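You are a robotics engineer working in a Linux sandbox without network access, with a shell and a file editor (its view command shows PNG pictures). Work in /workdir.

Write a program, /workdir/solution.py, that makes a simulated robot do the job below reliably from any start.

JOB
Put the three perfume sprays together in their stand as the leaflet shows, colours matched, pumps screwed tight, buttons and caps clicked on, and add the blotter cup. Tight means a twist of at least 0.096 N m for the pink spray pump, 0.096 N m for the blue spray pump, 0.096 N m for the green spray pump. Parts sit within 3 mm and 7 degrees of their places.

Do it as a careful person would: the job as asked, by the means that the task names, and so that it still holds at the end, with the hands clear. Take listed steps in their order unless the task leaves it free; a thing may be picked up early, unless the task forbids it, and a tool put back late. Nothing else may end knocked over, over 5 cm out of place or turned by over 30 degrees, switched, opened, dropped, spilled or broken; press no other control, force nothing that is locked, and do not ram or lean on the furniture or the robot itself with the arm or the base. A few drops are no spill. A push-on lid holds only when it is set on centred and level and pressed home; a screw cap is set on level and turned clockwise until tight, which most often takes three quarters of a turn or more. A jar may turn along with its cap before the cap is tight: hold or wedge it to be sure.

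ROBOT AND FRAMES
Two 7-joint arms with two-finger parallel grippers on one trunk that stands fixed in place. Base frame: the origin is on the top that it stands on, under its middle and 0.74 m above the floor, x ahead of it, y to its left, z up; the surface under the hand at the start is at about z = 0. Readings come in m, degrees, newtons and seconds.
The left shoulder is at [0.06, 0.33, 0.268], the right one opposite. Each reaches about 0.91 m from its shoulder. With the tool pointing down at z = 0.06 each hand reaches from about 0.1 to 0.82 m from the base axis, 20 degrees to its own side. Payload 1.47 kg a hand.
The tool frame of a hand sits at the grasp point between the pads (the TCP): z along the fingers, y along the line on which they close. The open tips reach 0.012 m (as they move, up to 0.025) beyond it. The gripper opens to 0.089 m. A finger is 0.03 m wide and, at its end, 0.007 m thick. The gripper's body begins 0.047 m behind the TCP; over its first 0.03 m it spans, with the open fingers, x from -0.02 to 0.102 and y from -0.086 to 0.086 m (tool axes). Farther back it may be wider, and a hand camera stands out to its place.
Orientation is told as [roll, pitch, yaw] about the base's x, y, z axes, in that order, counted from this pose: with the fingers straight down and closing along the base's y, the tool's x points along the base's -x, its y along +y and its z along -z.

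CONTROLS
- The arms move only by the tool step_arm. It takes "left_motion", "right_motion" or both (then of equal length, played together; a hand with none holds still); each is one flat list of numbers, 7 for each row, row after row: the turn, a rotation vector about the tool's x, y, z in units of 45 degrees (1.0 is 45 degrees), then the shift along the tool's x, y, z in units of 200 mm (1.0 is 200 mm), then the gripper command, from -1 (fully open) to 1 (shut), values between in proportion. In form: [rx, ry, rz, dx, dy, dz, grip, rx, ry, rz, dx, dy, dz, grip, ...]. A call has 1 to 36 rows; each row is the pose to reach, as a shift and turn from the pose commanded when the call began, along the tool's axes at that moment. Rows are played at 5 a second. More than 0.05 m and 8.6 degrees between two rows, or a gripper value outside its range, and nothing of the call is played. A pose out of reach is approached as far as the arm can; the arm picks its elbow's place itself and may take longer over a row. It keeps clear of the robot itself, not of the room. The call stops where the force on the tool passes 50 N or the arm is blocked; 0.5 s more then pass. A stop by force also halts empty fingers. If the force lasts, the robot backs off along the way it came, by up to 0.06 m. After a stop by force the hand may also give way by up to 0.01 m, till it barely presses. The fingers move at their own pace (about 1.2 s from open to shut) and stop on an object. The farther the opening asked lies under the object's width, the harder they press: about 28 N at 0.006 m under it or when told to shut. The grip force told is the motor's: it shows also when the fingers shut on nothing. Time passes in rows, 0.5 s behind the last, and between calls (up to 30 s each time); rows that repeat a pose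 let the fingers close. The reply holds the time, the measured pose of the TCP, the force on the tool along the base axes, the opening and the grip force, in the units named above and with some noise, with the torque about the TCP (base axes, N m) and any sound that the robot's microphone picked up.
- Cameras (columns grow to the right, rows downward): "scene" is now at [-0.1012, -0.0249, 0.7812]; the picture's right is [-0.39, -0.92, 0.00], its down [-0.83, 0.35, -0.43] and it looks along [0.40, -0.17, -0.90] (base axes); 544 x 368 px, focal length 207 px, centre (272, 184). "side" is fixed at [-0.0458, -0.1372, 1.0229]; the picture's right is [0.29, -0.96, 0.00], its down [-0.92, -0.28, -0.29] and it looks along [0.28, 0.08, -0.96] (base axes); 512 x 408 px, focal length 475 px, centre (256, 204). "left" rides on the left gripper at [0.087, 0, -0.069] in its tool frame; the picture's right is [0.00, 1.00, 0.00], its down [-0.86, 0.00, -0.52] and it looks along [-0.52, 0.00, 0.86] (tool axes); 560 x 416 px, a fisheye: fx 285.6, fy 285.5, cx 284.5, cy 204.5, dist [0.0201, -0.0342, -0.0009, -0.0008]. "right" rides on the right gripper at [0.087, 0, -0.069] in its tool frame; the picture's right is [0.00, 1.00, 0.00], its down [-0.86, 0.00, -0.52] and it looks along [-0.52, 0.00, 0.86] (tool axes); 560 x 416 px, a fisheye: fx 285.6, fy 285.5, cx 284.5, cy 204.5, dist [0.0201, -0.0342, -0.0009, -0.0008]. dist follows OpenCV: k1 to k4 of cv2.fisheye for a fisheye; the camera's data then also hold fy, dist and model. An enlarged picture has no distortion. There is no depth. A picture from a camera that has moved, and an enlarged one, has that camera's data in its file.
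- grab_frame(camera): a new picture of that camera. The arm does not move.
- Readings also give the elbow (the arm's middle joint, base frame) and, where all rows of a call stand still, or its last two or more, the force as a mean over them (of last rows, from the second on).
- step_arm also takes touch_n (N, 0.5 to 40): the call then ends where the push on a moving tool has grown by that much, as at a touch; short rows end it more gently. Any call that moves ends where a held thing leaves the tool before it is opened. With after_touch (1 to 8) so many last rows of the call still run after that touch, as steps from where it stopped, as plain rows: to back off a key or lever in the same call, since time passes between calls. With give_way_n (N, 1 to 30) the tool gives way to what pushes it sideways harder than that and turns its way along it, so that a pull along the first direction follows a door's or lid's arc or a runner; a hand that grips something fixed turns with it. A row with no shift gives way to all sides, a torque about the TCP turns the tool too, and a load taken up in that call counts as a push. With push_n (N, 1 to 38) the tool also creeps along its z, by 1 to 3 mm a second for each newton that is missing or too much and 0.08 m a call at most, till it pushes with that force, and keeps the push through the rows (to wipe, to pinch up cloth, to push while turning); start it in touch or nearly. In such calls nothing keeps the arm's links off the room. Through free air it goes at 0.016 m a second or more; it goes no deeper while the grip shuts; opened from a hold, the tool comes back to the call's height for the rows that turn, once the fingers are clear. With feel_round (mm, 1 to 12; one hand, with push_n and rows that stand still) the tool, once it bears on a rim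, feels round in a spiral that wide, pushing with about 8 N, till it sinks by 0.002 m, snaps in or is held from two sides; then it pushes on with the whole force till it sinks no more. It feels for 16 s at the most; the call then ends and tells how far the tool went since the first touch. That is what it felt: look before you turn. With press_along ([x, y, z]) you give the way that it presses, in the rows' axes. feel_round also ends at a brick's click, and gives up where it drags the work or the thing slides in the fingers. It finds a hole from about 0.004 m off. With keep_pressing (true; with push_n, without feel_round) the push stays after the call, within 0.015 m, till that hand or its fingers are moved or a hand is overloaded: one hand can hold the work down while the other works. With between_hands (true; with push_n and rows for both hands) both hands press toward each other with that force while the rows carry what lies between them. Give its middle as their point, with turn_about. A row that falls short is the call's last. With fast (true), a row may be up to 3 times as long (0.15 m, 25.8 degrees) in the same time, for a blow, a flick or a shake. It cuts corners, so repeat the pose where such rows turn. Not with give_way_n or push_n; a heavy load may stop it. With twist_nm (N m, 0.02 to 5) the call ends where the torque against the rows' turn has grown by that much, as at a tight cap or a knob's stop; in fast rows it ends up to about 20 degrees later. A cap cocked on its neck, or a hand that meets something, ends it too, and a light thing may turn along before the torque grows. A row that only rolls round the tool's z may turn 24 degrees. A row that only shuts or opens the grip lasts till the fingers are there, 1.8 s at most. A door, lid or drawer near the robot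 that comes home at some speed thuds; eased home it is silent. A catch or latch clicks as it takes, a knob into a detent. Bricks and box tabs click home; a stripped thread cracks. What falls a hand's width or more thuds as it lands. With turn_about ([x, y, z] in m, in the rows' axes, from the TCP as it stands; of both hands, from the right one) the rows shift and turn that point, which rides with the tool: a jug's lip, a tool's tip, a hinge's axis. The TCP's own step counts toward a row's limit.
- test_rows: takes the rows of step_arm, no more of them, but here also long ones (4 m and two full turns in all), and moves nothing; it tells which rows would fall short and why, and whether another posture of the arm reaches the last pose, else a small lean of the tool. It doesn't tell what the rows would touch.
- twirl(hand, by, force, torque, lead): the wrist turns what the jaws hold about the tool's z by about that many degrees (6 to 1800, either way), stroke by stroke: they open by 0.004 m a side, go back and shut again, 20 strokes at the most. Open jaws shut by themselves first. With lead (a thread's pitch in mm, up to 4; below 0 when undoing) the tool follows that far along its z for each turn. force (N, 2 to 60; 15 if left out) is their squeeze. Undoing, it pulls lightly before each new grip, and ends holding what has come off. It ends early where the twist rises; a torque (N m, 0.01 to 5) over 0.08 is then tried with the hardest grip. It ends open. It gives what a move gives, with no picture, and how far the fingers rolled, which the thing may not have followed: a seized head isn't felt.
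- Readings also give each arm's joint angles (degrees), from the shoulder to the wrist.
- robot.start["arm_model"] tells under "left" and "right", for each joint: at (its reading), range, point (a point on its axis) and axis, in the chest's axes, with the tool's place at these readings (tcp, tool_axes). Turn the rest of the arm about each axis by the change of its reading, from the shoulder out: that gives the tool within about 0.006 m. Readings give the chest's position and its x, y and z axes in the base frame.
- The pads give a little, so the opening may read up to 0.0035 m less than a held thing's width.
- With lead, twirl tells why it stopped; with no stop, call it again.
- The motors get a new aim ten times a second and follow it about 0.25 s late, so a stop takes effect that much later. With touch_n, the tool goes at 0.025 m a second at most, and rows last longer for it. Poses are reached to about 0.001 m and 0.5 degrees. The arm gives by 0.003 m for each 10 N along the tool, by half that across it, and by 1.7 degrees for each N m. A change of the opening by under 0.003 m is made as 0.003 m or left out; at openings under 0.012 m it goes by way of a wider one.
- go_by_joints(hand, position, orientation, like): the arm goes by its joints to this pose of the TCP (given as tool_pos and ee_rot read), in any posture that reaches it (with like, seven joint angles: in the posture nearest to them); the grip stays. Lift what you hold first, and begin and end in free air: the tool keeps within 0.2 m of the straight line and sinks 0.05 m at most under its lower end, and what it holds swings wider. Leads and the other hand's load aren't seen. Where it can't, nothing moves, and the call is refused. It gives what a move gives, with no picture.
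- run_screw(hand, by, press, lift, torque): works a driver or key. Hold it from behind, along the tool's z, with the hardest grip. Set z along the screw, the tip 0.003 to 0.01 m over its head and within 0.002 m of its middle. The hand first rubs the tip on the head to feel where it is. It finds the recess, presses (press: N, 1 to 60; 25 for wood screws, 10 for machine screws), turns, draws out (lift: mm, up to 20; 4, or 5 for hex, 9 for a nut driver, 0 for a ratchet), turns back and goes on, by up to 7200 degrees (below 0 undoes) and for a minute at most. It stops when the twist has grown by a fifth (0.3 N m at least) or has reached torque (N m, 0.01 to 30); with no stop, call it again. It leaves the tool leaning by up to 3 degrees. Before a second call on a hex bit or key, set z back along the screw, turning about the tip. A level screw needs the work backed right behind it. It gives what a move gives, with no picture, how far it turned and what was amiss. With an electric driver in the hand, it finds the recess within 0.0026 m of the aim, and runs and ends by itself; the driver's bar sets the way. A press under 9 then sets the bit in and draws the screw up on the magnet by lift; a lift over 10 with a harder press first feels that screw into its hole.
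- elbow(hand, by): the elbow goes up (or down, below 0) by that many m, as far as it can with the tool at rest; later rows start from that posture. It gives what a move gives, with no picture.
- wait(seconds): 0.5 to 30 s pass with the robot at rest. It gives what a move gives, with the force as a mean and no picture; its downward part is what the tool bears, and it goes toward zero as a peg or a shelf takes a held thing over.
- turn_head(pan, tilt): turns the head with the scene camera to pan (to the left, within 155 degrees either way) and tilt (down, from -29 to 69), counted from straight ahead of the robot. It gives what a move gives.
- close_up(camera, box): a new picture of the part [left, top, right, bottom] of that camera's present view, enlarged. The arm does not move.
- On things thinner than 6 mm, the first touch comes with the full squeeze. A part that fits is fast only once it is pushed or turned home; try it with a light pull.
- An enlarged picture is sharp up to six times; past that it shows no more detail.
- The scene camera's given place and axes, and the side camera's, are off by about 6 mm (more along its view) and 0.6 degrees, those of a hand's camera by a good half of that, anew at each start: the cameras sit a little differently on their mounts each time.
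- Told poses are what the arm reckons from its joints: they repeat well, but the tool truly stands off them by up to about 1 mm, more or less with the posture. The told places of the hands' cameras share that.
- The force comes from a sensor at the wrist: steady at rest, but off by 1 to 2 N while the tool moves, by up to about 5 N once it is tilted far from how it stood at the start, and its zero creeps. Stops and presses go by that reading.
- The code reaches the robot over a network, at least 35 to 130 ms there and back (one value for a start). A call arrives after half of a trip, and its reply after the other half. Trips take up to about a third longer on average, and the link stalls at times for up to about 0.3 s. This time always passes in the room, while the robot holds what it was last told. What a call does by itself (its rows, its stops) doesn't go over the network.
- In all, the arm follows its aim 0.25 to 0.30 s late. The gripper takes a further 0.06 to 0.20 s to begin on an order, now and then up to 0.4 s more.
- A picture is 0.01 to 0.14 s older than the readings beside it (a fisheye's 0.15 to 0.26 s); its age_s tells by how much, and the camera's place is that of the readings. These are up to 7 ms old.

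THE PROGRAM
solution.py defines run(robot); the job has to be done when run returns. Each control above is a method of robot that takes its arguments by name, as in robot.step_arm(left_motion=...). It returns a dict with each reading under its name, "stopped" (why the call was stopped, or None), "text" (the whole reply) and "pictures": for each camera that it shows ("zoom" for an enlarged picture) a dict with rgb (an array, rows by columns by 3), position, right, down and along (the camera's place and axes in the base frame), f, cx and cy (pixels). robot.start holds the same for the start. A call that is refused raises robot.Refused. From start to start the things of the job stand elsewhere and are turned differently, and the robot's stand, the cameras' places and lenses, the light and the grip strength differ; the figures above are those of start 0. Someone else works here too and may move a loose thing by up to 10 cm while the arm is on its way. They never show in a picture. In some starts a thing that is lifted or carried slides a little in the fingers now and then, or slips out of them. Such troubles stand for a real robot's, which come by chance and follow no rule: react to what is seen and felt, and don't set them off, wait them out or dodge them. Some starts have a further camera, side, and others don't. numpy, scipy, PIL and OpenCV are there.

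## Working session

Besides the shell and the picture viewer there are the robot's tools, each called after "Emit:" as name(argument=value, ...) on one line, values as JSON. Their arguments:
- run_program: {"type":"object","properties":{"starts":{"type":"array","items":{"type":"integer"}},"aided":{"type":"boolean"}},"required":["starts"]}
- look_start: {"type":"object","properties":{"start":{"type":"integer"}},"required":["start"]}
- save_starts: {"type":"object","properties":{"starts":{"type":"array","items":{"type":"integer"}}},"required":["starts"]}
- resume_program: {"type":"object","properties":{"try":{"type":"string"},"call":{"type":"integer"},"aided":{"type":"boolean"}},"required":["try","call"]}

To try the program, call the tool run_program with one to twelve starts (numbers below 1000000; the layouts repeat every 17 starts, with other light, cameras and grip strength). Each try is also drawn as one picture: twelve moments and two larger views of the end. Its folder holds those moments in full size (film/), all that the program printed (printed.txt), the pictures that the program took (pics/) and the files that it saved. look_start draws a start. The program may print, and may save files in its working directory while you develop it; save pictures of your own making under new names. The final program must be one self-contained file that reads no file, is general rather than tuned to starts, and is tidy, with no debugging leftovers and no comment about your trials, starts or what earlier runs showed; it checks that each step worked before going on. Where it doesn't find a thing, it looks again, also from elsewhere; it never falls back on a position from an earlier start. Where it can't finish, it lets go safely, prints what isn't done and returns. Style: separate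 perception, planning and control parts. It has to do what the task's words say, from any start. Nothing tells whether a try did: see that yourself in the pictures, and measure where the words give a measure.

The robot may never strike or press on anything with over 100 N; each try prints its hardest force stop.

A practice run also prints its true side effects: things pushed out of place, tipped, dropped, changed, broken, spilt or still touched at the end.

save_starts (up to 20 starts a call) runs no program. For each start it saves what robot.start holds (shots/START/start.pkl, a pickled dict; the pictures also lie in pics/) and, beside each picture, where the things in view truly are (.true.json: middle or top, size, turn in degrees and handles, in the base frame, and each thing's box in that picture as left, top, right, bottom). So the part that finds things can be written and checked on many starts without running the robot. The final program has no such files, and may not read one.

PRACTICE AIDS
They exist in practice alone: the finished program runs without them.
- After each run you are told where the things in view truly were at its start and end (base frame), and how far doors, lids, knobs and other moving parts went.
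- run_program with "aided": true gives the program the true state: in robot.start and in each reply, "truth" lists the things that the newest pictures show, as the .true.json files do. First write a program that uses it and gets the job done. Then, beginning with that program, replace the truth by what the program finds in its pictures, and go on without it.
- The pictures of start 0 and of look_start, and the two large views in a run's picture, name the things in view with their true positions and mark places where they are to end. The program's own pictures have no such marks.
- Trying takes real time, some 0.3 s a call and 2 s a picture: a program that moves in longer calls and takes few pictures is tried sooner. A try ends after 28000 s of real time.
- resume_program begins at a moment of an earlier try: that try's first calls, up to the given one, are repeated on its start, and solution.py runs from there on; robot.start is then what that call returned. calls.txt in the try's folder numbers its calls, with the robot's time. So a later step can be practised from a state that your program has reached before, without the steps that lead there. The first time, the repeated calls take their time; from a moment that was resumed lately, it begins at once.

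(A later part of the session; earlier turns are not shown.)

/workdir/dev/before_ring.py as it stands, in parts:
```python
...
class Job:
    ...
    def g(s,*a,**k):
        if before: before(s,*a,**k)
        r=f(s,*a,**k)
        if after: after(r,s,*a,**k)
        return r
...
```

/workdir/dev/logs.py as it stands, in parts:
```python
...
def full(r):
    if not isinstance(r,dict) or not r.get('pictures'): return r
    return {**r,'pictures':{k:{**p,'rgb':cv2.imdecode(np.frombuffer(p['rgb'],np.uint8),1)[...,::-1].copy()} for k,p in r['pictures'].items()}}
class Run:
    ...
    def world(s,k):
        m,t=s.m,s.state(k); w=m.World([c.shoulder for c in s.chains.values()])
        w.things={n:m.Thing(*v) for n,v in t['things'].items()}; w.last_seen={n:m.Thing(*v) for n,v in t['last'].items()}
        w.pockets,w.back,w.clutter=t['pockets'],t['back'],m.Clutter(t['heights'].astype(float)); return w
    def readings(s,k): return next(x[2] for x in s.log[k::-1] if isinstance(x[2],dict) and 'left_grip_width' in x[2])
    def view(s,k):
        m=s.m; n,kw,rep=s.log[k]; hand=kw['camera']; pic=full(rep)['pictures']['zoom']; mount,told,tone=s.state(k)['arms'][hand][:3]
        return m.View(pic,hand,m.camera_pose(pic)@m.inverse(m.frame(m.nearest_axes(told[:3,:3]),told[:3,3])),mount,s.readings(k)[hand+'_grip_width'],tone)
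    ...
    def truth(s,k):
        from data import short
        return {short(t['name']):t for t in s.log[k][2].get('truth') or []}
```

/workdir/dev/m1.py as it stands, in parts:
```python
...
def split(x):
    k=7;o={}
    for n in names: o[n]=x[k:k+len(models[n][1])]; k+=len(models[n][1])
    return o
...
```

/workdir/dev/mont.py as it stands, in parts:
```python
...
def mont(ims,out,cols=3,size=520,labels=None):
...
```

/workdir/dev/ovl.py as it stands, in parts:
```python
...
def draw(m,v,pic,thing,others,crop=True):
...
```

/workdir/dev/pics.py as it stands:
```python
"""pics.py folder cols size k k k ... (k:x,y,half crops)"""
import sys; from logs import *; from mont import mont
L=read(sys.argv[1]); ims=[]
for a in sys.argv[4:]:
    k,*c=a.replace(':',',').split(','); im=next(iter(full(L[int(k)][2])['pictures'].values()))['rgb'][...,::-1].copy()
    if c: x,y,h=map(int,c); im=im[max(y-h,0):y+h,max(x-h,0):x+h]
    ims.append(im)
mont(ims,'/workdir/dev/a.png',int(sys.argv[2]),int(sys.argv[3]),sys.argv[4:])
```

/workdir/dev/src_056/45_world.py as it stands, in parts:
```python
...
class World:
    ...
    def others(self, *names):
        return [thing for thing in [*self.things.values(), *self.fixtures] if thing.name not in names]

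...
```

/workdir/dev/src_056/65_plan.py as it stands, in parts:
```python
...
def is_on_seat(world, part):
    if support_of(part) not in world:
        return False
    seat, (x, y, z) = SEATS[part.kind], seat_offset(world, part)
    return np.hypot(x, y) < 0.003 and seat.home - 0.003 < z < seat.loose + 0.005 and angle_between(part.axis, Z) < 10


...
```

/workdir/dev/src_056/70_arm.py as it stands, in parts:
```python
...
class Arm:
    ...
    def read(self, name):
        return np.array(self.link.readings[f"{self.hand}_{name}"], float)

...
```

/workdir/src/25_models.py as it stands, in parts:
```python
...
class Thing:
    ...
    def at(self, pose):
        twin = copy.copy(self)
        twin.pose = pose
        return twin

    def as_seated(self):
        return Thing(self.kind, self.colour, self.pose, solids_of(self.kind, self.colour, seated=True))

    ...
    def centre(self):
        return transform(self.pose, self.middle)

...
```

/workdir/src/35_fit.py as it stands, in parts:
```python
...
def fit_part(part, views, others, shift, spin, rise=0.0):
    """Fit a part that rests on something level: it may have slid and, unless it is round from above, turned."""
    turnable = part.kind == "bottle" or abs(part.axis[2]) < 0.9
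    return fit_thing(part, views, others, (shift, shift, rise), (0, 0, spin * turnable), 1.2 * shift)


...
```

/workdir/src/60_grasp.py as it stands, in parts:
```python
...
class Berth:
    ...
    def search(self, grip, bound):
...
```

View /workdir/dev/a.png

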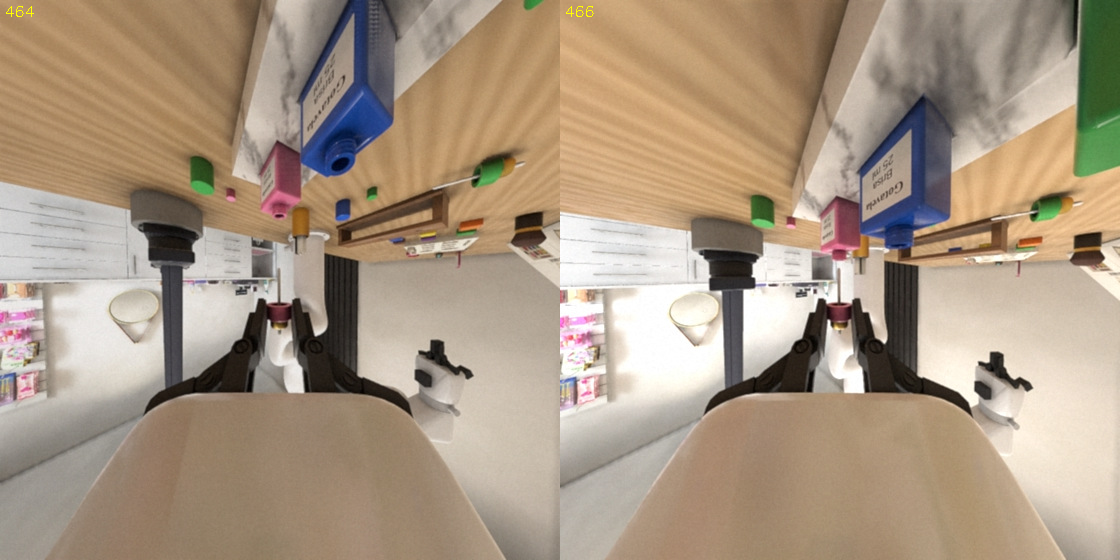

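```bash
cd /workdir && export PYTHONPATH=dev:$PYTHONPATH OMP_NUM_THREADS=1 && cat > dev/t90.py <<'E'
from logs import *; from mont import mont; from ovl import draw
ims=[];lab=[];Rs={}
for a in sys.argv[1:]:
    d,k,name=a.split(':'); k=int(k); R=Rs.get(d) or Run(d); Rs[d]=R; m=R.m; W=R.world(k-1); v=R.view(k); o=W.others(name)
    th=W[name] if name in W else W.last_seen[name]
    if m.is_on_seat(W,th): th=th.as_seated()
    f=m.fit_part(th,[v],o,0.005,6); g=m.fit_part(th,[v],o,0.001,6); lab.append(f'{a[9:]} {f.agreement:.2f}/{f.samples} {g.agreement:.2f}/{g.samples}')
    ims.append(draw(m,v,full(R.log[k][2])['pictures']['zoom']['rgb'],th.at(f.pose),o,False))
mont(ims,'/workdir/dev/a.png',3,520,lab)
E
python3 dev/t90.py "061_start314:1106:cup" "061_start314:1108:cup" "061_start324:877:cup" "061_start314:985:green pump" "061_start314:987:green pump" "061_start314:1165:cup"; cat src/60_grasp.py
```

```text
# ----------------------------------------------------------------------------
# Planning: how to hold a part where it lies and where it is to go
# ----------------------------------------------------------------------------

SPINS = np.array([frame(turn(Z, angle)) for angle in range(0, 360, 15)])
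UPWARD = np.outer((0.04, 0.09, 0.15), Z)
# The tool's axes in a part's frame, for pads that bear on its sides or on its ends.
SIDEWAYS = [tool_axes(0, lean) for lean in range(-165, 181, 15)]
ENDWAYS = [turn(X, angle) @ FINGERS_DOWN for angle in (-90, 90)]

# Where the pads may bear: a stretch along the part's axis, the width there, the tool's axes, the spins that suit, a cost.
GRIP_SITES = {
    "bottle": [(0.022, 0.05, 0.0238, SIDEWAYS, SPINS[::12], 0), (0.022, 0.05, 0.0358, SIDEWAYS, SPINS[6::12], 0.1),
               (0.0305, 0.0305, BOTTLE_TOP, ENDWAYS, SPINS, 3)],
    "pump": [(0, COLLAR_TOP, 0.0242, SIDEWAYS, SPINS, 0), (COLLAR_TOP, CROWN_TOP, 0.0168, SIDEWAYS, SPINS, 2.5),
             (TUBE_END, TUBE_END + 0.016, 0.003, SIDEWAYS, SPINS, 3.5), (0.023, STEM_TOP, 0.0038, SIDEWAYS, SPINS, 3.5),
             (-0.00285, -0.00285, STEM_TOP - TUBE_END, ENDWAYS, SPINS, 5)],
    "button": [(0, 0.013, 0.013, SIDEWAYS, SPINS, 0), (0.0065, 0.0065, 0.013, ENDWAYS, SPINS, 1.5)],
    "cap": [(0, 0.027, 0.024, SIDEWAYS, SPINS, 0), (0.0135, 0.0135, 0.027, ENDWAYS, SPINS, 1.5)],
    "cup": [(0.022, 0.052, 0.0336, SIDEWAYS, SPINS, 0)],
}

# pose: the tool in the part's frame, before it is spun about the part's axis
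# family: the same for grips that differ only in the part's place in the pads
Grip = collections.namedtuple("Grip", "cost family pose width spins")
# empty, loaded: the ways out from the tool's pose, as offsets, without and with the part
Hold = collections.namedtuple("Hold", "cost tool opening empty loaded")
# goal: the part at the pose that it is taken to
Transfer = collections.namedtuple("Transfer", "cost hand grip pick place goal")
Visit = collections.namedtuple("Visit", "hand hold")


def grip_pose(axes, height, width, across, depth):
    """The tool's pose at which the part's axis, at this height, lies so far across the pads and so deep in them."""
    return frame(axes, height * Z - axes @ (across, 0, fingertip(width) - depth))


@functools.lru_cache(maxsize=None)
def grips_for(kind):
    """Every sound way to hold this kind of part; the more of it lies well inside the pads, the cheaper."""
    part, grips = Thing(kind, pose=frame()), []
    for site, (low, high, width, attitudes, spins, cost) in enumerate(GRIP_SITES[kind]):
        line = np.outer(np.linspace(low, high, 20), Z)
        skin = np.vstack([finger_skin(width), BODY_SKIN + 0.003 * Z])
        for (k, axes), across, depth in itertools.product(enumerate(attitudes), np.arange(-4, 5) * 0.003,
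                                                          (1.5, 3, 4.5, 6, 7.5, 9, 10.5, 13, 16)):
            pose = grip_pose(axes, (low + high) / 2, width, across, depth / 1000)
            x, _, z = transform(inverse(pose), line).T
            inside = ramp(np.abs(x), 0.0145, 0.010) * ramp(fingertip(width) - z, 0.0005, 0.005)
            borne = inside.mean() * max((high - low) / 0.022, 1)
            if borne > 0.4 and part.distance(transform(pose, skin)).min() > -0.0002:
                grips.append(Grip(cost + 2.5 * (1 - min(borne, 1)) + 25 * abs(across) + 0.01 * abs(depth - 11),
                                  (site, k), pose, width, spins))
    return grips


def working_grip(part):
    """From straight above: round a pump's collar to screw it, else with shut fingertips on the top to press it."""
    height, width = (0.002, 0.0242) if part.kind == "pump" else (part.vertices[:, 2].max(), 0.0)
    return Grip(0, None, grip_pose(FINGERS_DOWN, height, width, 0, 0), width, SPINS)


def clamped(part, tool, meant):
    """The part in the tool's frame, once the pads have centred and squared it to the pose that was meant."""
    seen = inverse(tool) @ part.pose
    pivot, middle = (transform(pose, part.solids[0].centre) for pose in (meant, seen))
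    pitch = Rotation.from_matrix(seen[:3, :3] @ meant[:3, :3].T).as_rotvec() * Y
    return part.at(nudged(meant, np.append((middle - pivot) * (1, 0, 1), pitch), pivot))


def crowding(room):
    return 2.5 * ramp(room, 0.007, 0.0012) ** 2 if room > 0.0012 else np.inf


class Berth:
    """The ways in which one arm can hold a part at one pose.

    With a lift the part gets there straight down from that high; without, it has to be got out.
    vetoes are tool poses at which the arm has failed.
    """

    def __init__(self, world, hand, chain, vetoes, part, grips, lift, cost):
        self.world, self.hand, self.part, self.lift, self.vetoes = world, hand, part, lift, vetoes
        self.ignored = (part.name, f"{hand} shoulder")
        self.load = transform(part.pose, np.vstack([solid.skin(0.004) for solid in part.solids]))
        samples = {grip.family: grip for grip in sorted(grips, key=lambda grip: -grip.cost)}
        tools = [part.pose @ grip.spins @ grip.pose for grip in samples.values()]
        costs = cost + self.rate(chain, np.concatenate(tools))
        self.rough = dict(zip(samples, np.split(costs, np.cumsum([len(spun) for spun in tools]))))
        self.least = {family: costs.min() for family, costs in self.rough.items()}
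        self.holds = {}

    def off_vetoes(self, tools, reach):
        """For each tool pose, the least turn (degrees) to a veto within reach of it."""
        angles = np.full(len(tools), 180.0)
        for veto in self.vetoes:
            cosines = (np.einsum("nij,ij->n", tools[:, :3, :3], veto[:3, :3]) - 1) / 2
            near = np.linalg.norm(tools[:, :3, 3] - veto[:3, 3], axis=1) < reach
            angles[near] = np.minimum(angles, np.degrees(np.arccos(np.clip(cosines, -1, 1))))[near]
        return angles

    def rate(self, chain, tools):
        """The cost of posture, tilt and view at each tool pose; the exact place in the pads hardly bears on them."""
        tilt = np.degrees(np.arccos(np.clip(-tools[:, 2, 2], -1, 1)))
        sight = tools[:, :3, :3] @ unit((0.087, 0, -0.085))
        costs = 0.5 * (tilt / 45) ** 2 + 1.2 * ramp(sight[:, 2], 0.55, 0.1) + 1.5 * ramp(self.off_vetoes(tools, 0.04), 40, 0)
        live = (tilt < 92) & (np.abs(tools[:, 2, 1]) < 0.55)
        if live.any():
            live[live] = body_clearance(self.world, tools[live], self.ignored, 5) > -0.012
        if live.any():
            joints, reached = chain.solve(tools[live])
            room = link_clearance(self.world, chain, joints, self.ignored)
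            backed_off = tools[live]
            backed_off[:, :3, 3] += 0.04 * Z - 0.05 * backed_off[:, :3, 2]
            costs[live] += 1.5 * ~chain.solve(backed_off, joints, 8)[1]
            costs[live] += ramp(wrist_clearance(self.world, tools[live]), 0.005, -0.015) * (tilt[live] > 40)
            costs[live] += np.where(reached & (room > 0), chain.strain(joints) + ramp(room, 0.02, 0) ** 2
                                    + self.blocked(tools[live]), np.inf)
        return np.where(live, costs, np.inf)

    def blocked(self, tools):
        """A cost for each tool pose from which the camera can't see the part."""
        eyes = carried(tools, np.array([(0.087, 0, -0.069)]))
        middle = transform(self.part.pose, self.part.solids[0].centre)
        rays = middle + unit(eyes - middle) * np.arange(0.015, 0.09, 0.005)[:, None]
        return ramp(self.world.clearance(rays, self.ignored).min(axis=1), 0.005, -0.002) * 1.5

    def finger_room(self, tools, opening, around_part):
        """The room round the fingers at each tool pose; none where they come too near the table."""
        points, room = carried(tools, finger_skin(opening)), np.full(len(tools), -1.0)
        aloft = points[..., 2].min(axis=1) > 0.0018
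        if aloft.any():
            room[aloft] = np.minimum(self.world.clearance(points[aloft], self.ignored, 0.01).min(axis=1),
                                     own_clearance(self.world, tools[aloft], opening))
            if around_part:
                room[aloft] = np.minimum(room[aloft], self.part.distance(points[aloft]).min(axis=1) + 0.001)
        return room

    def way_out(self, tool, opening, ways, loaded):
        """The roomiest of the ways (lists of offsets), earlier ones preferred, with its cost."""
        best = (np.inf, None)
        for k, way in enumerate(ways):
            corners = [np.zeros(3), *way]
            offsets = np.vstack([np.linspace(a, b, 2 + int(np.linalg.norm(b - a) / 0.008))[1:]
                                 for a, b in zip(corners, corners[1:])] + [way[-1] + UPWARD])
            tools = np.array([shifted(tool, offset) for offset in offsets])
            room = self.finger_room(tools, opening, not loaded).min()
            if room > 0.0012 and loaded and not self.lift:
                room = min(room, 0.002 + self.world.clearance(self.load + offsets[:, None], self.ignored, 0.01).min())
            if room > 0.0012 and body_clearance(self.world, tools, self.ignored).min() > 0:
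                best = min(best, (crowding(room) + 0.3 * min(k, 2), way), key=lambda option: option[0])
            if best[0] < 0.3 * (k + 1):
                break
        return best

    def hold(self, grip, bound=np.inf):
        """The best spin, opening and ways in and out for this grip; None if there is none within the bound."""
        best, searched = self.holds.get(id(grip), (None, 0))
        if best is None and searched < bound:
            best = self.search(grip, bound)
            self.holds[id(grip)] = best, bound
        return best if best and best.cost < bound else None

    def search(self, grip, bound):
        rough = self.rough[grip.family]
        rough, tools = rough[rough < bound], self.part.pose @ grip.spins[rough < bound] @ grip.pose
        fitting = (self.finger_room(tools, grip.width, False) > 0.0012) & (self.off_vetoes(tools, 0.015) > 7)
        if not fitting.any():
            return None
        rough, tools = rough[fitting], tools[fitting]
        body = body_clearance(self.world, tools, self.ignored)
        costs = np.where(body > 0, rough + ramp(body, 0.015, 0) ** 2, np.inf)
        options = []
        for opening in (grip.width + 0.014, grip.width + 0.006) if grip.width else (0.0,):
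            room = self.finger_room(tools, opening, bool(grip.width))
            options += [(cost, crowding(free), tool, opening) for cost, free, tool in zip(costs, room, tools)]
        best = None
        for cost, tight, tool, opening in sorted(options, key=lambda option: option[0] + option[1]):
            if cost + tight >= bound:
                break
            level = [unit(way * (1, 1, 0)) for way in (-tool[:3, 2], tool[:3, 0], -tool[:3, 0], tool[:3, 1], -tool[:3, 1])]
            ways = [[-0.06 * tool[:3, 2]], [0.06 * Z]] + [[0.04 * way, 0.04 * way + 0.03 * Z] for way in level[:3]]
            empty_cost, empty = self.way_out(tool, opening, ways, False)
            if cost + max(tight, empty_cost) >= bound:
                continue
            ways = [[(self.lift or 0.06) * Z]]
            if not self.lift:
                ways += [[0.003 * Z, 0.003 * Z + 0.035 * way, 0.06 * Z + 0.035 * way] for way in level]
            loaded_cost, loaded = self.way_out(tool, grip.width, ways, True)
            cost += max(tight, empty_cost, loaded_cost)
            if cost < bound:
                best, bound = Hold(cost, tool, opening, empty, loaded), cost
        return best


def usable_grips(berths):
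    """The grips that at least one of the berths doesn't rule out at a glance."""
    return [grip for grip in grips_for(berths[0].part.kind) if any(berth.least[grip.family] < np.inf for berth in berths)]


def best_transfer(sources, targets, grips, bound):
    """The cheapest way for one hand to take the part from one of its berths to another; or None."""
    options = [(grip.cost, source.least[grip.family], target.least[grip.family], grip, source, target)
               for source, target in itertools.product(sources, targets) if source.hand == target.hand for grip in grips]
    best = None
    for cost, least_pick, least_place, grip, source, target in sorted(options, key=lambda option: sum(option[:3])):
        if cost + least_pick + least_place >= bound - 0.05:
            break
        pick = source.hold(grip, bound - cost - least_place)
        place = pick and target.hold(grip, bound - cost - pick.cost)
        if place:
            best = Transfer(cost + pick.cost + place.cost, source.hand, grip, pick, place, target.part)
            bound = best.cost
    return best
```

View /workdir/dev/a.png

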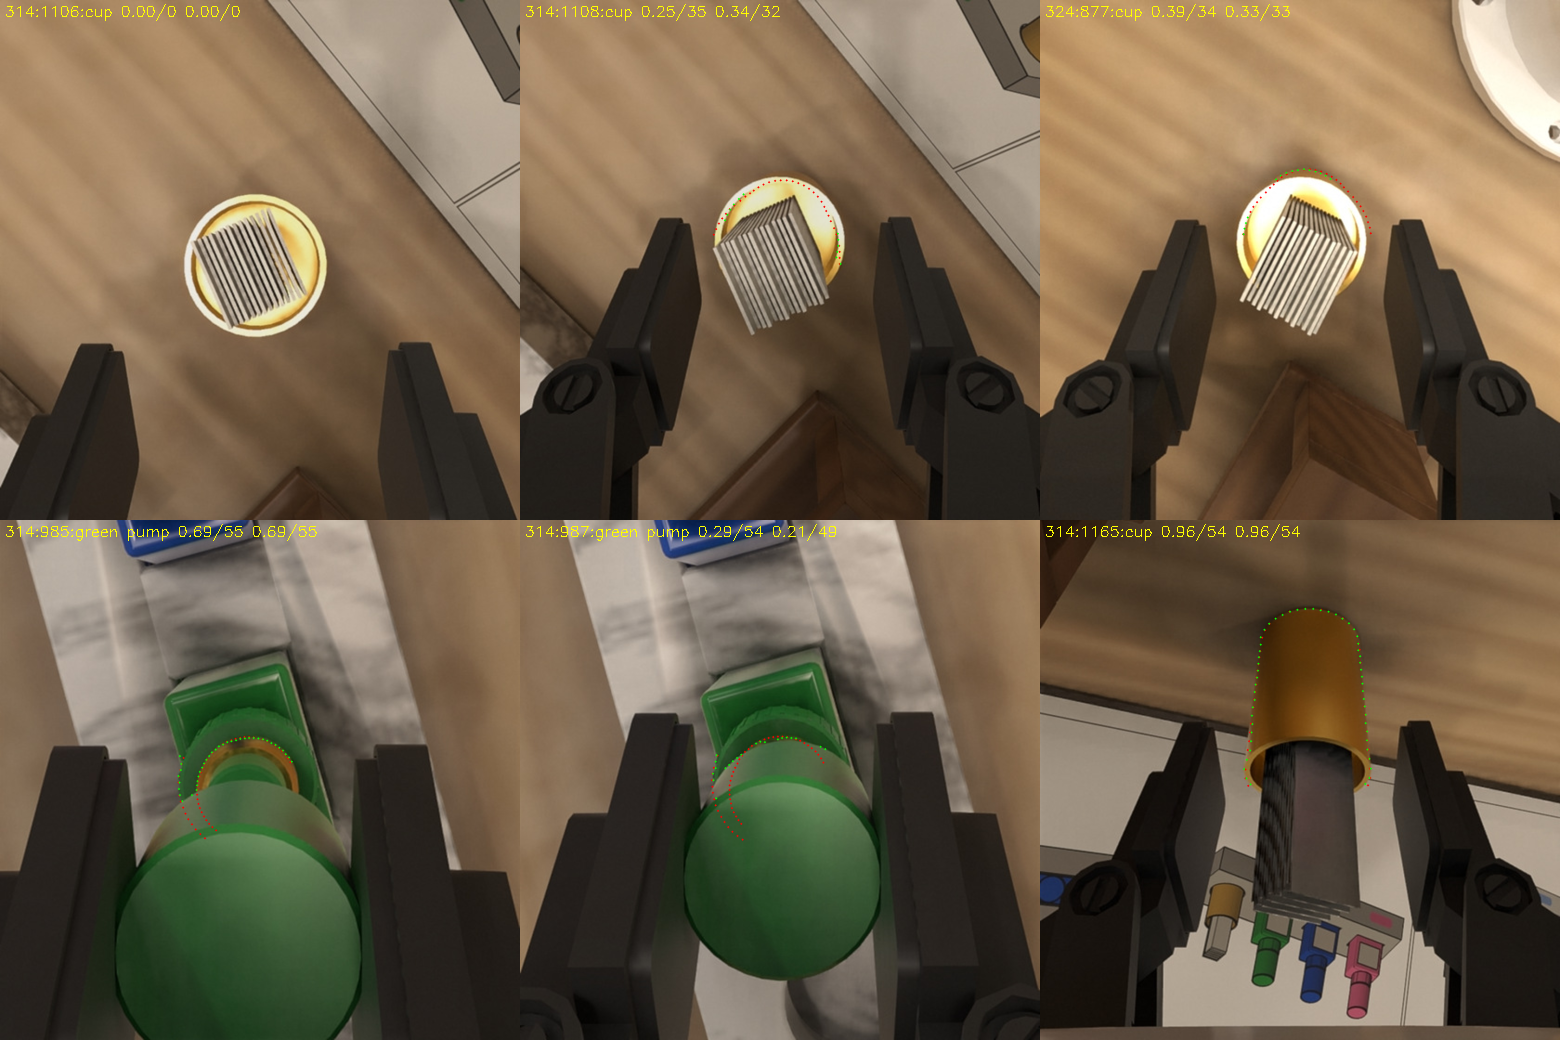

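```bash
cd /workdir && export PYTHONPATH=dev:$PYTHONPATH OMP_NUM_THREADS=1 && grep "^\[8[0-4][0-9]\]" runs/061_start314/dev.txt | cut -c1-190; grep "^\[7[1-6][0-9]\]" runs/061_start323/dev.txt | cut -c1-190; python3 dev/pics.py runs/061_start314 3 500 822 835; cp dev/a.png dev/b.png;  python3 dev/pics.py runs/061_start323 3 500 742 748; python3 -c "
import cv2,numpy as np
cv2.imwrite('dev/a.png',np.vstack([cv2.imread('dev/b.png'),cv2.imread('dev/a.png')]))"
```

```text
[809]   push 10.0 10.1 over floor -0.2
[819]   push 42.0 12.6 over floor 0.5 snap
[822] Trouble: the blue button is not seen on its seat.
[823] VISIT blue button left c0.6 tilt0 cam15 o0 e1 l1
[835]   insp blue button 1.00 1.00 1.00 [0.0,0.0,1.4] err [0.5,0.2,0.8]
[835] REFOUND blue button [0.325 0.436 0.093] [-0.  0.  1.] ([0.325, 0.436, 0.092], 2)
[835] VISIT blue button left c0.5 tilt0 cam15 o0 e1 l1
[840]   insp blue button 1.00 1.00 1.00 [0.0,0.0,1.4] err [0.5,0.2,0.8]
[843]   meas stand a0.99/139 [0.3,0.1,-0.0]
[845]   meas stand a1.00/115 [0.2,0.1,-0.0]
[847]   meas stand a0.98/111 [0.2,0.1,-0.0]
[848]   feel True short by [0.3,-0.4,2.7] F [-0.8  0.1  3.9]
[710]   meas green button a0.68/70 [-0.2,-0.0,-0.5]
[712]   hold w12.7  truth-belief [0.3,0.5,0.9] tilt 0 vs 0
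[714]   hold w12.7  truth-belief [0.3,0.6,0.1] tilt 0 vs 0
[717]   meas green pump a0.97/103 [-0.4,-0.0,-0.5]
[719]   meas green pump a0.89/45 [-0.3,0.0,-0.5]
[720]   hold w12.7  truth-belief [0.0,-0.6,0.2] tilt 0 vs 0
[720]   AIM error [-0.3,-0.6]
[724]   feel True short by [-0.1,0.1,7.9] F [-0.1  0.  -1.3]
[731]   push 10.0 11.2 over floor -0.4
[739]   push 42.0 15.1 over floor 0.5 snap
[742] Trouble: the green button is not seen on its seat.
[743] VISIT green button left c0.0 tilt0 cam-106 o0 e1 l1
[748]   insp green button 1.00 1.00 1.00 [-0.0,-0.0,0.0] err [-0.0,1.4,-0.6]
[748] REFOUND green button [ 0.263 -0.069  0.091] [ 0. -0.  1.] ([0.263, -0.07, 0.092], 1)
[748] VISIT green button left c0.2 tilt0 cam-106 o0 e1 l1
[753]   insp green button 1.00 1.00 1.00 [-0.0,-0.0,0.0] err [-0.0,1.4,-0.6]
[756]   meas stand a0.99/130 [-0.7,0.6,0.0]
[758]   meas stand a0.99/124 [-0.7,0.6,0.0]
[760]   meas stand a0.99/123 [-0.7,0.6,0.0]
[761]   feel True short by [0.5,-0.7,2.6] F [-0.   0.3 -0.3]
```

View /workdir/dev/a.png

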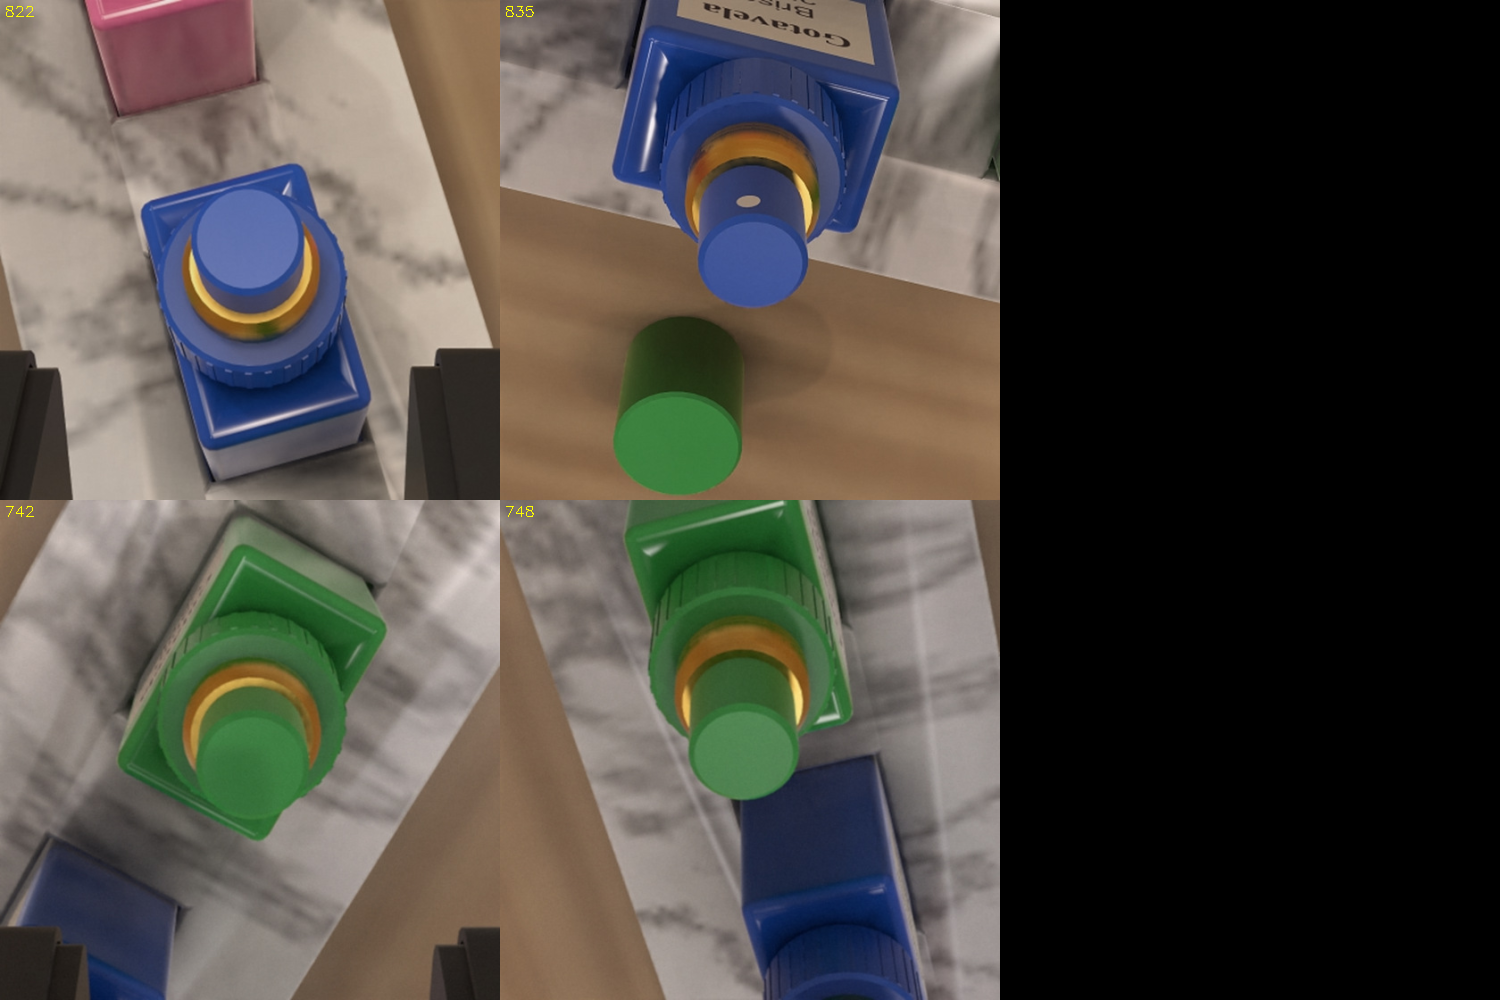

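```bash
cd /workdir && python3 - <<'E'
import glob,re,collections
D=collections.defaultdict(list)
for f in sorted(glob.glob('runs/0[456]*/dev.txt')):
    if int(f[5:8])<47: continue
    L=open(f).read().splitlines()
    for i,l in enumerate(L):
        m=re.search(r'PLAN (?:\w+ )?(cup|cap|button|bottle|pump) \w+ \S+ fam(\S+)',l)
        if m:
            a=[]
            for x in L[i+1:i+16]:
                if 'PLAN' in x or 'VISIT' in x: break
                q=re.search(r'meas (.*) a(\S+)',x)
                if q: a.append(q.group(2))
                if 'Trouble' in x: a.append(x.split('Trouble:')[1][:60]); break
            if a: D[m.group(1),m.group(2)].append((f[5:17],a))
for k in sorted(D):
    bad=[v for v in D[k] if 'seen' in v[1][-1] or ' off' in v[1][-1]]
    print(k,len(D[k]),len(bad))
    for v in (D[k][:4] if k[0]=='cup' else bad): print('     ',v)
E
```

```text
('bottle', '0/-15') 3 0
('bottle', '0/-30') 2 0
('bottle', '0/0') 110 0
('bottle', '0/15') 9 0
('bottle', '0/30') 1 0
('bottle', '1/-15') 14 0
('bottle', '1/0') 9 0
('bottle', '1/75') 1 0
('button', '0/-15') 24 1
      ('061_start314', ['1.00/70', ' the pink button is not seen where it was.'])
('button', '0/-30') 1 0
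('button', '0/0') 109 4
      ('051_start104', ['0.94/70', ' the blue button is not seen where it was.'])
      ('056_start307', [' the pink button is not seen where it was.'])
      ('056_start313', [' the blue button is not seen where it was.'])
      ('060_start319', ['0.98/70', ' the green button is not seen where it was.'])
('button', '0/15') 12 6
      ('051_start101', ['1.00/70', '1.00/70', '1.00/70', '0.98/70', '1.00/114', '1.00/26', ' the pink button is not seen on its seat.'])
      ('051_start102', ['0.62/70', '0.87/70', '0.68/70', '0.97/105', '0.54/39', ' the green button is not seen on its seat.'])
      ('053_start119', ['0.62/70', '0.83/70', '0.66/70', '0.98/100', '0.88/42', ' the green button is not seen on its seat.'])
      ('055_start215', ['0.97/70', '0.98/70', '0.80/70', '0.96/112', '0.86/39', ' the green button is not seen on its seat.'])
      ('056_start306', ['0.76/70', '0.81/70', '0.71/70', '0.97/109', '0.64/40', ' the green button is not seen on its seat.'])
      ('061_start323', ['0.62/70', '0.82/70', '0.68/70', '0.97/103', '0.89/45', ' the green button is not seen on its seat.'])
('button', '0/45') 1 1
      ('061_start314', ['0.84/70', '1.00/70', '1.00/70', '0.00/0', '1.00/8', ' the blue button is not seen on its seat.'])
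('button', '0/90') 2 0
('cap', '0/-105') 1 1
      ('056_start309', [' the green cap is not seen where it was.'])
('cap', '0/-15') 26 0
('cap', '0/-30') 4 1
      ('053_start115', [' the blue cap is 5 mm and 0 degrees off where it was.'])
('cap', '0/-75') 1 1
      ('056_start309', ['0.46/70', ' the green cap is not seen where it was.'])
('cap', '0/-90') 6 4
      ('056_start308', [' the blue cap is not seen where it was.'])
      ('056_start309', [' the green cap is 5 mm and 7 degrees off where it was.'])
      ('056_start309', [' the green cap is not seen where it was.'])
      ('056_start309', [' the green cap is 6 mm and 7 degrees off where it was.'])
('cap', '0/0') 108 3
      ('053_start119', ['1.00/70', ' the pink cap is not seen where it was.'])
      ('060_start316', [' the pink cap is 9 mm and 0 degrees off where it was.'])
      ('060_start316', [' the green cap is not seen where it was.'])
('cap', '0/105') 4 4
      ('056_start309', ['0.44/70', ' the green cap is not seen where it was.'])
      ('056_start309', ['0.43/70', ' the green cap is not seen where it was.'])
      ('056_start309', ['0.44/70', ' the green cap is not seen where it was.'])
      ('056_start309', [' the green cap is 6 mm and 2 degrees off where it was.'])
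('cap', '0/15') 9 1
      ('053_start109', ['0.87/70', ' the green cap is not seen where it was.'])
('cap', '0/30') 1 1
      ('061_start314', ['1.00/70', '0.75/70', '0.80/70', '0.99/35', ' the green pump is not seen where it was.'])
('cap', '0/60') 12 11
      ('056_start308', ['0.97/70', '0.92/70', ' the blue cap is 25 mm and 1 degrees off where it was.'])
      ('056_start308', ['0.97/70', '0.94/70', ' the blue cap is 24 mm and 2 degrees off where it was.'])
      ('056_start308', [' the blue cap is 24 mm and 3 degrees off where it was.'])
      ('056_start308', ['0.97/70', '0.91/70', ' the blue cap is 25 mm and 1 degrees off where it was.'])
      ('056_start308', [' the blue cap is 25 mm and 1 degrees off where it was.'])
      ('056_start308', ['0.97/70', '0.93/70', ' the blue cap is 25 mm and 3 degrees off where it was.'])
      ('056_start308', [' the blue cap is 25 mm and 3 degrees off where it was.'])
      ('056_start308', ['0.97/70', '0.94/70', ' the blue cap is 25 mm and 1 degrees off where it was.'])
      ('056_start308', [' the blue cap is 25 mm and 1 degrees off where it was.'])
      ('056_start308', ['0.97/70', '0.93/70', ' the blue cap is 25 mm and 2 degrees off where it was.'])
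      ('056_start308', [' the blue cap is not seen where it was.'])
('cap', '0/75') 1 1
      ('056_start309', [' the green cap is not seen where it was.'])
('cap', '0/90') 2 2
      ('056_start309', [' the green cap is not seen where it was.'])
      ('056_start309', ['0.46/70', ' the green cap is not seen where it was.'])
('cap', '1/-150') 3 1
      ('056_start309', ['0.62/70', '0.53/70', ' the green cap is 10 mm and 0 degrees off where it was.'])
('cap', '1/-165') 1 0
('cup', '0/-15') 11 0
      ('048_start26/', ['0.96/54', '0.96/54', '0.91/55', '1.00/86', '0.98/70'])
      ('051_start102', ['0.98/54', '0.95/54', '0.91/55', '0.97/106', '0.93/86'])
      ('053_start119', ['0.98/54', '0.96/55', '0.92/55', '0.99/106', '0.95/91'])
      ('056_start306', ['0.97/54', '0.98/55', '0.92/55', '0.99/105', '0.90/89'])
('cup', '0/-30') 4 0
      ('047_start35/', ['0.93/56', '0.93/56', '0.93/57', '0.97/75', '0.95/54'])
      ('051_start103', ['0.94/56', '0.91/57', '0.90/57', '0.97/75', '0.86/56'])
      ('056_start307', ['0.92/56', '0.90/57', '0.91/57', '0.99/74', '0.96/51'])
      ('061_start324', ['0.92/56', '0.93/56', '0.90/57', '0.96/79', '0.89/52'])
('cup', '0/0') 27 0
      ('047_start19/', ['0.90/50', '0.90/51', '0.94/52', '1.00/95', '0.99/69'])
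      ('047_start20/', ['0.84/51', '0.93/52', '0.97/53', '1.00/88', '0.99/68'])
      ('048_start30/', ['0.86/50', '0.92/51', '0.97/52', '1.00/79', '0.98/63'])
      ('048_start31/', ['0.95/51', '0.88/51', '0.95/52', '0.99/98', '0.99/69'])
('cup', '0/105') 1 0
      ('056_start308', ['0.95/57', '0.92/58', '0.88/57'])
('cup', '0/15') 5 0
      ('047_start23/', ['0.93/43', '0.89/46', '0.85/48', '1.00/94', '0.99/90'])
      ('048_start27/', ['0.96/43', '0.94/46', '0.86/47', '1.00/96', '1.00/90'])
      ('056_start312', ['0.95/43', '0.89/46', '0.89/48', '1.00/96', '0.98/92'])
      ('060_start316', ['0.97/44', '0.97/47', '0.92/48', '0.99/97', '1.00/90'])
('cup', '0/30') 6 5
      ('047_start35/', [' the left arm fell short of a pose (no stop was told).'])
      ('051_start103', ['0.00/0', ' the cup is not seen where it was.'])
      ('056_start307', ['0.00/0', ' the cup is not seen where it was.'])
      ('061_start314', ['0.00/0', ' the cup is not seen where it was.'])
('cup', '0/60') 1 0
      ('056_start308', ['0.62/49', '0.40/45', '0.45/41', '0.99/52', '0.98/58'])
('pump', '0/-105') 2 0
('pump', '0/-30') 100 13
      ('047_start20/', ['0.93/183', ' the pink pump is 5 mm and 1 degrees off where it was.'])
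      ('048_start27/', ['0.93/184', ' the pink pump is 4 mm and 0 degrees off where it was.'])
      ('048_start27/', ['0.98/182', ' the blue pump is 6 mm and 1 degrees off where it was.'])
      ('048_start30/', ['0.93/182', ' the pink pump is 4 mm and 0 degrees off where it was.'])
      ('048_start31/', ['0.93/182', ' the blue pump is 5 mm and 0 degrees off where it was.'])
      ('049_start24/', [' the pink pump is not seen where it was.'])
      ('049_start24/', ['0.98/185', ' the blue pump is 6 mm and 0 degrees off where it was.'])
      ('049_start41/', ['0.93/185', ' the blue pump is 4 mm and 0 degrees off where it was.'])
      ('049_start41/', ['0.99/184', ' the green pump is 5 mm and 1 degrees off where it was.'])
      ('053_start119', [' the blue pump is 6 mm and 1 degrees off where it was.'])
      ('055_start216', [' the blue pump is 5 mm and 0 degrees off where it was.'])
      ('061_start329', [' the pink pump is 5 mm and 0 degrees off where it was.'])
      ('061_start329', [' the green pump is 5 mm and 0 degrees off where it was.'])
('pump', '0/-45') 10 1
      ('056_start306', [' the green pump is 5 mm and 0 degrees off where it was.'])
('pump', '0/-60') 20 2
      ('060_start316', ['0.99/210', '0.98/195', '0.98/187', '0.96/33', ' the stand is 8 mm and 0 degrees off where it was.'])
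      ('060_start322', [' the blue pump is 6 mm and 0 degrees off where it was.'])
('pump', '0/-75') 17 1
      ('053_start109', [' the green pump is 4 mm and 15 degrees off where it was.'])
('pump', '0/-90') 48 0
('pump', '0/105') 4 0
('pump', '0/60') 31 3
      ('053_start105', [' the blue pump is 8 mm and 4 degrees off where it was.'])
      ('056_start306', [' the blue pump is 5 mm and 0 degrees off where it was.'])
      ('056_start313', [' the blue pump is 5 mm and 0 degrees off where it was.'])
('pump', '0/75') 32 1
      ('061_start311', [' the pink pump is not seen where it was.'])
('pump', '0/90') 30 2
      ('048_start27/', ['0.98/178', ' the green pump is not seen where it was.'])
      ('060_start322', [' the green pump is not seen where it was.'])
('pump', '1/90') 2 1
      ('048_start26/', ['0.99/177', ' the pink pump is not seen where it was.'])
('pump', '2/-90') 19 1
      ('049_start33/', ['0.98/117', '0.89/85', ' the pink pump is not seen where it was.'])
('pump', '2/105') 1 0
```

```bash
cd /workdir && export PYTHONPATH=dev:$PYTHONPATH OMP_NUM_THREADS=1 && python3 - <<'E'
from logs import *
for d,k,n in (('061_start329',359,'pink pump'),('061_start329',490,'green pump'),('060_start322',660,'blue pump'),('056_start306',None,'green pump')):
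    R=Run(d)
    print(d,n,'known',R.world((k or 300)-1)[n].centre.round(4))
    last=None
    for j in range(0,(k or 600)+1):
        if isinstance(R.log[j][2],dict):
            t=R.truth(j).get(n)
            if t and (last is None or np.linalg.norm(np.subtract(t['centre'],last))>0.0009): print('  ',j,R.readings(j)['t'],t['centre']); last=t['centre']
E
```

```text
061_start329 pink pump known [0.509  0.275  0.0121]
   0 0.0 [0.398, -0.007, 0.012]
   335 412.3 [0.399, -0.006, 0.012]
   337 414.6 [0.398, -0.007, 0.071]
   339 414.6 [0.398, -0.006, 0.071]
   340 419.2 [0.509, 0.276, 0.101]
   341 420.6 [0.508, 0.274, 0.062]
   343 422.6 [0.509, 0.275, 0.037]
   344 425.6 [0.509, 0.275, 0.012]
   345 427.0 [0.51, 0.279, 0.011]
061_start329 green pump known [ 0.15   -0.209   0.0121]
   0 0.0 [0.149, -0.177, 0.012]
   474 806.0 [0.176, -0.156, 0.072]
   477 811.6 [0.15, -0.209, 0.312]
   479 814.9 [0.151, -0.209, 0.062]
   481 816.6 [0.151, -0.209, 0.038]
   482 819.6 [0.151, -0.209, 0.012]
   483 821.0 [0.147, -0.21, 0.011]
060_start322 blue pump known [0.3795 0.4078 0.0121]
   0 0.0 [0.219, -0.08, 0.012]
   623 972.7 [0.219, -0.079, 0.012]
   625 975.2 [0.219, -0.079, 0.072]
   628 980.5 [0.346, 0.032, 0.132]
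   629 985.2 [0.42, 0.209, 0.132]
   630 990.0 [0.393, 0.386, 0.131]
   631 991.7 [0.382, 0.408, 0.131]
   632 993.4 [0.381, 0.408, 0.062]
   634 995.3 [0.38, 0.408, 0.037]
   635 998.2 [0.381, 0.409, 0.012]
   636 999.4 [0.384, 0.408, 0.011]
056_start306 green pump known [ 0.1845 -0.2852  0.0121]
   0 0.0 [0.184, -0.286, 0.012]
   485 942.0 [0.184, -0.286, 0.072]
   488 948.1 [0.264, -0.21, 0.214]
   489 952.8 [0.383, -0.12, 0.222]
   491 956.1 [0.383, -0.121, 0.061]
   493 958.0 [0.383, -0.12, 0.037]
   494 960.8 [0.383, -0.121, 0.012]
   495 962.3 [0.385, -0.124, 0.011]
   514 998.5 [0.385, -0.124, 0.012]
   516 1001.0 [0.385, -0.124, 0.072]
   519 1007.9 [0.293, 0.063, 0.339]
   520 1012.5 [0.264, -0.054, 0.34]
   521 1013.8 [0.262, -0.07, 0.34]
   522 1015.9 [0.263, -0.069, 0.152]
   523 1015.9 [0.262, -0.069, 0.152]
   524 1017.4 [0.263, -0.069, 0.112]
   527 1019.7 [0.265, -0.071, 0.107]
   528 1021.0 [0.264, -0.071, 0.107]
   529 1022.2 [0.265, -0.07, 0.107]
   530 1025.7 [0.265, -0.07, 0.073]
   531 1027.1 [0.264, -0.07, 0.068]
   547 1114.9 [0.263, -0.07, 0.062]
```

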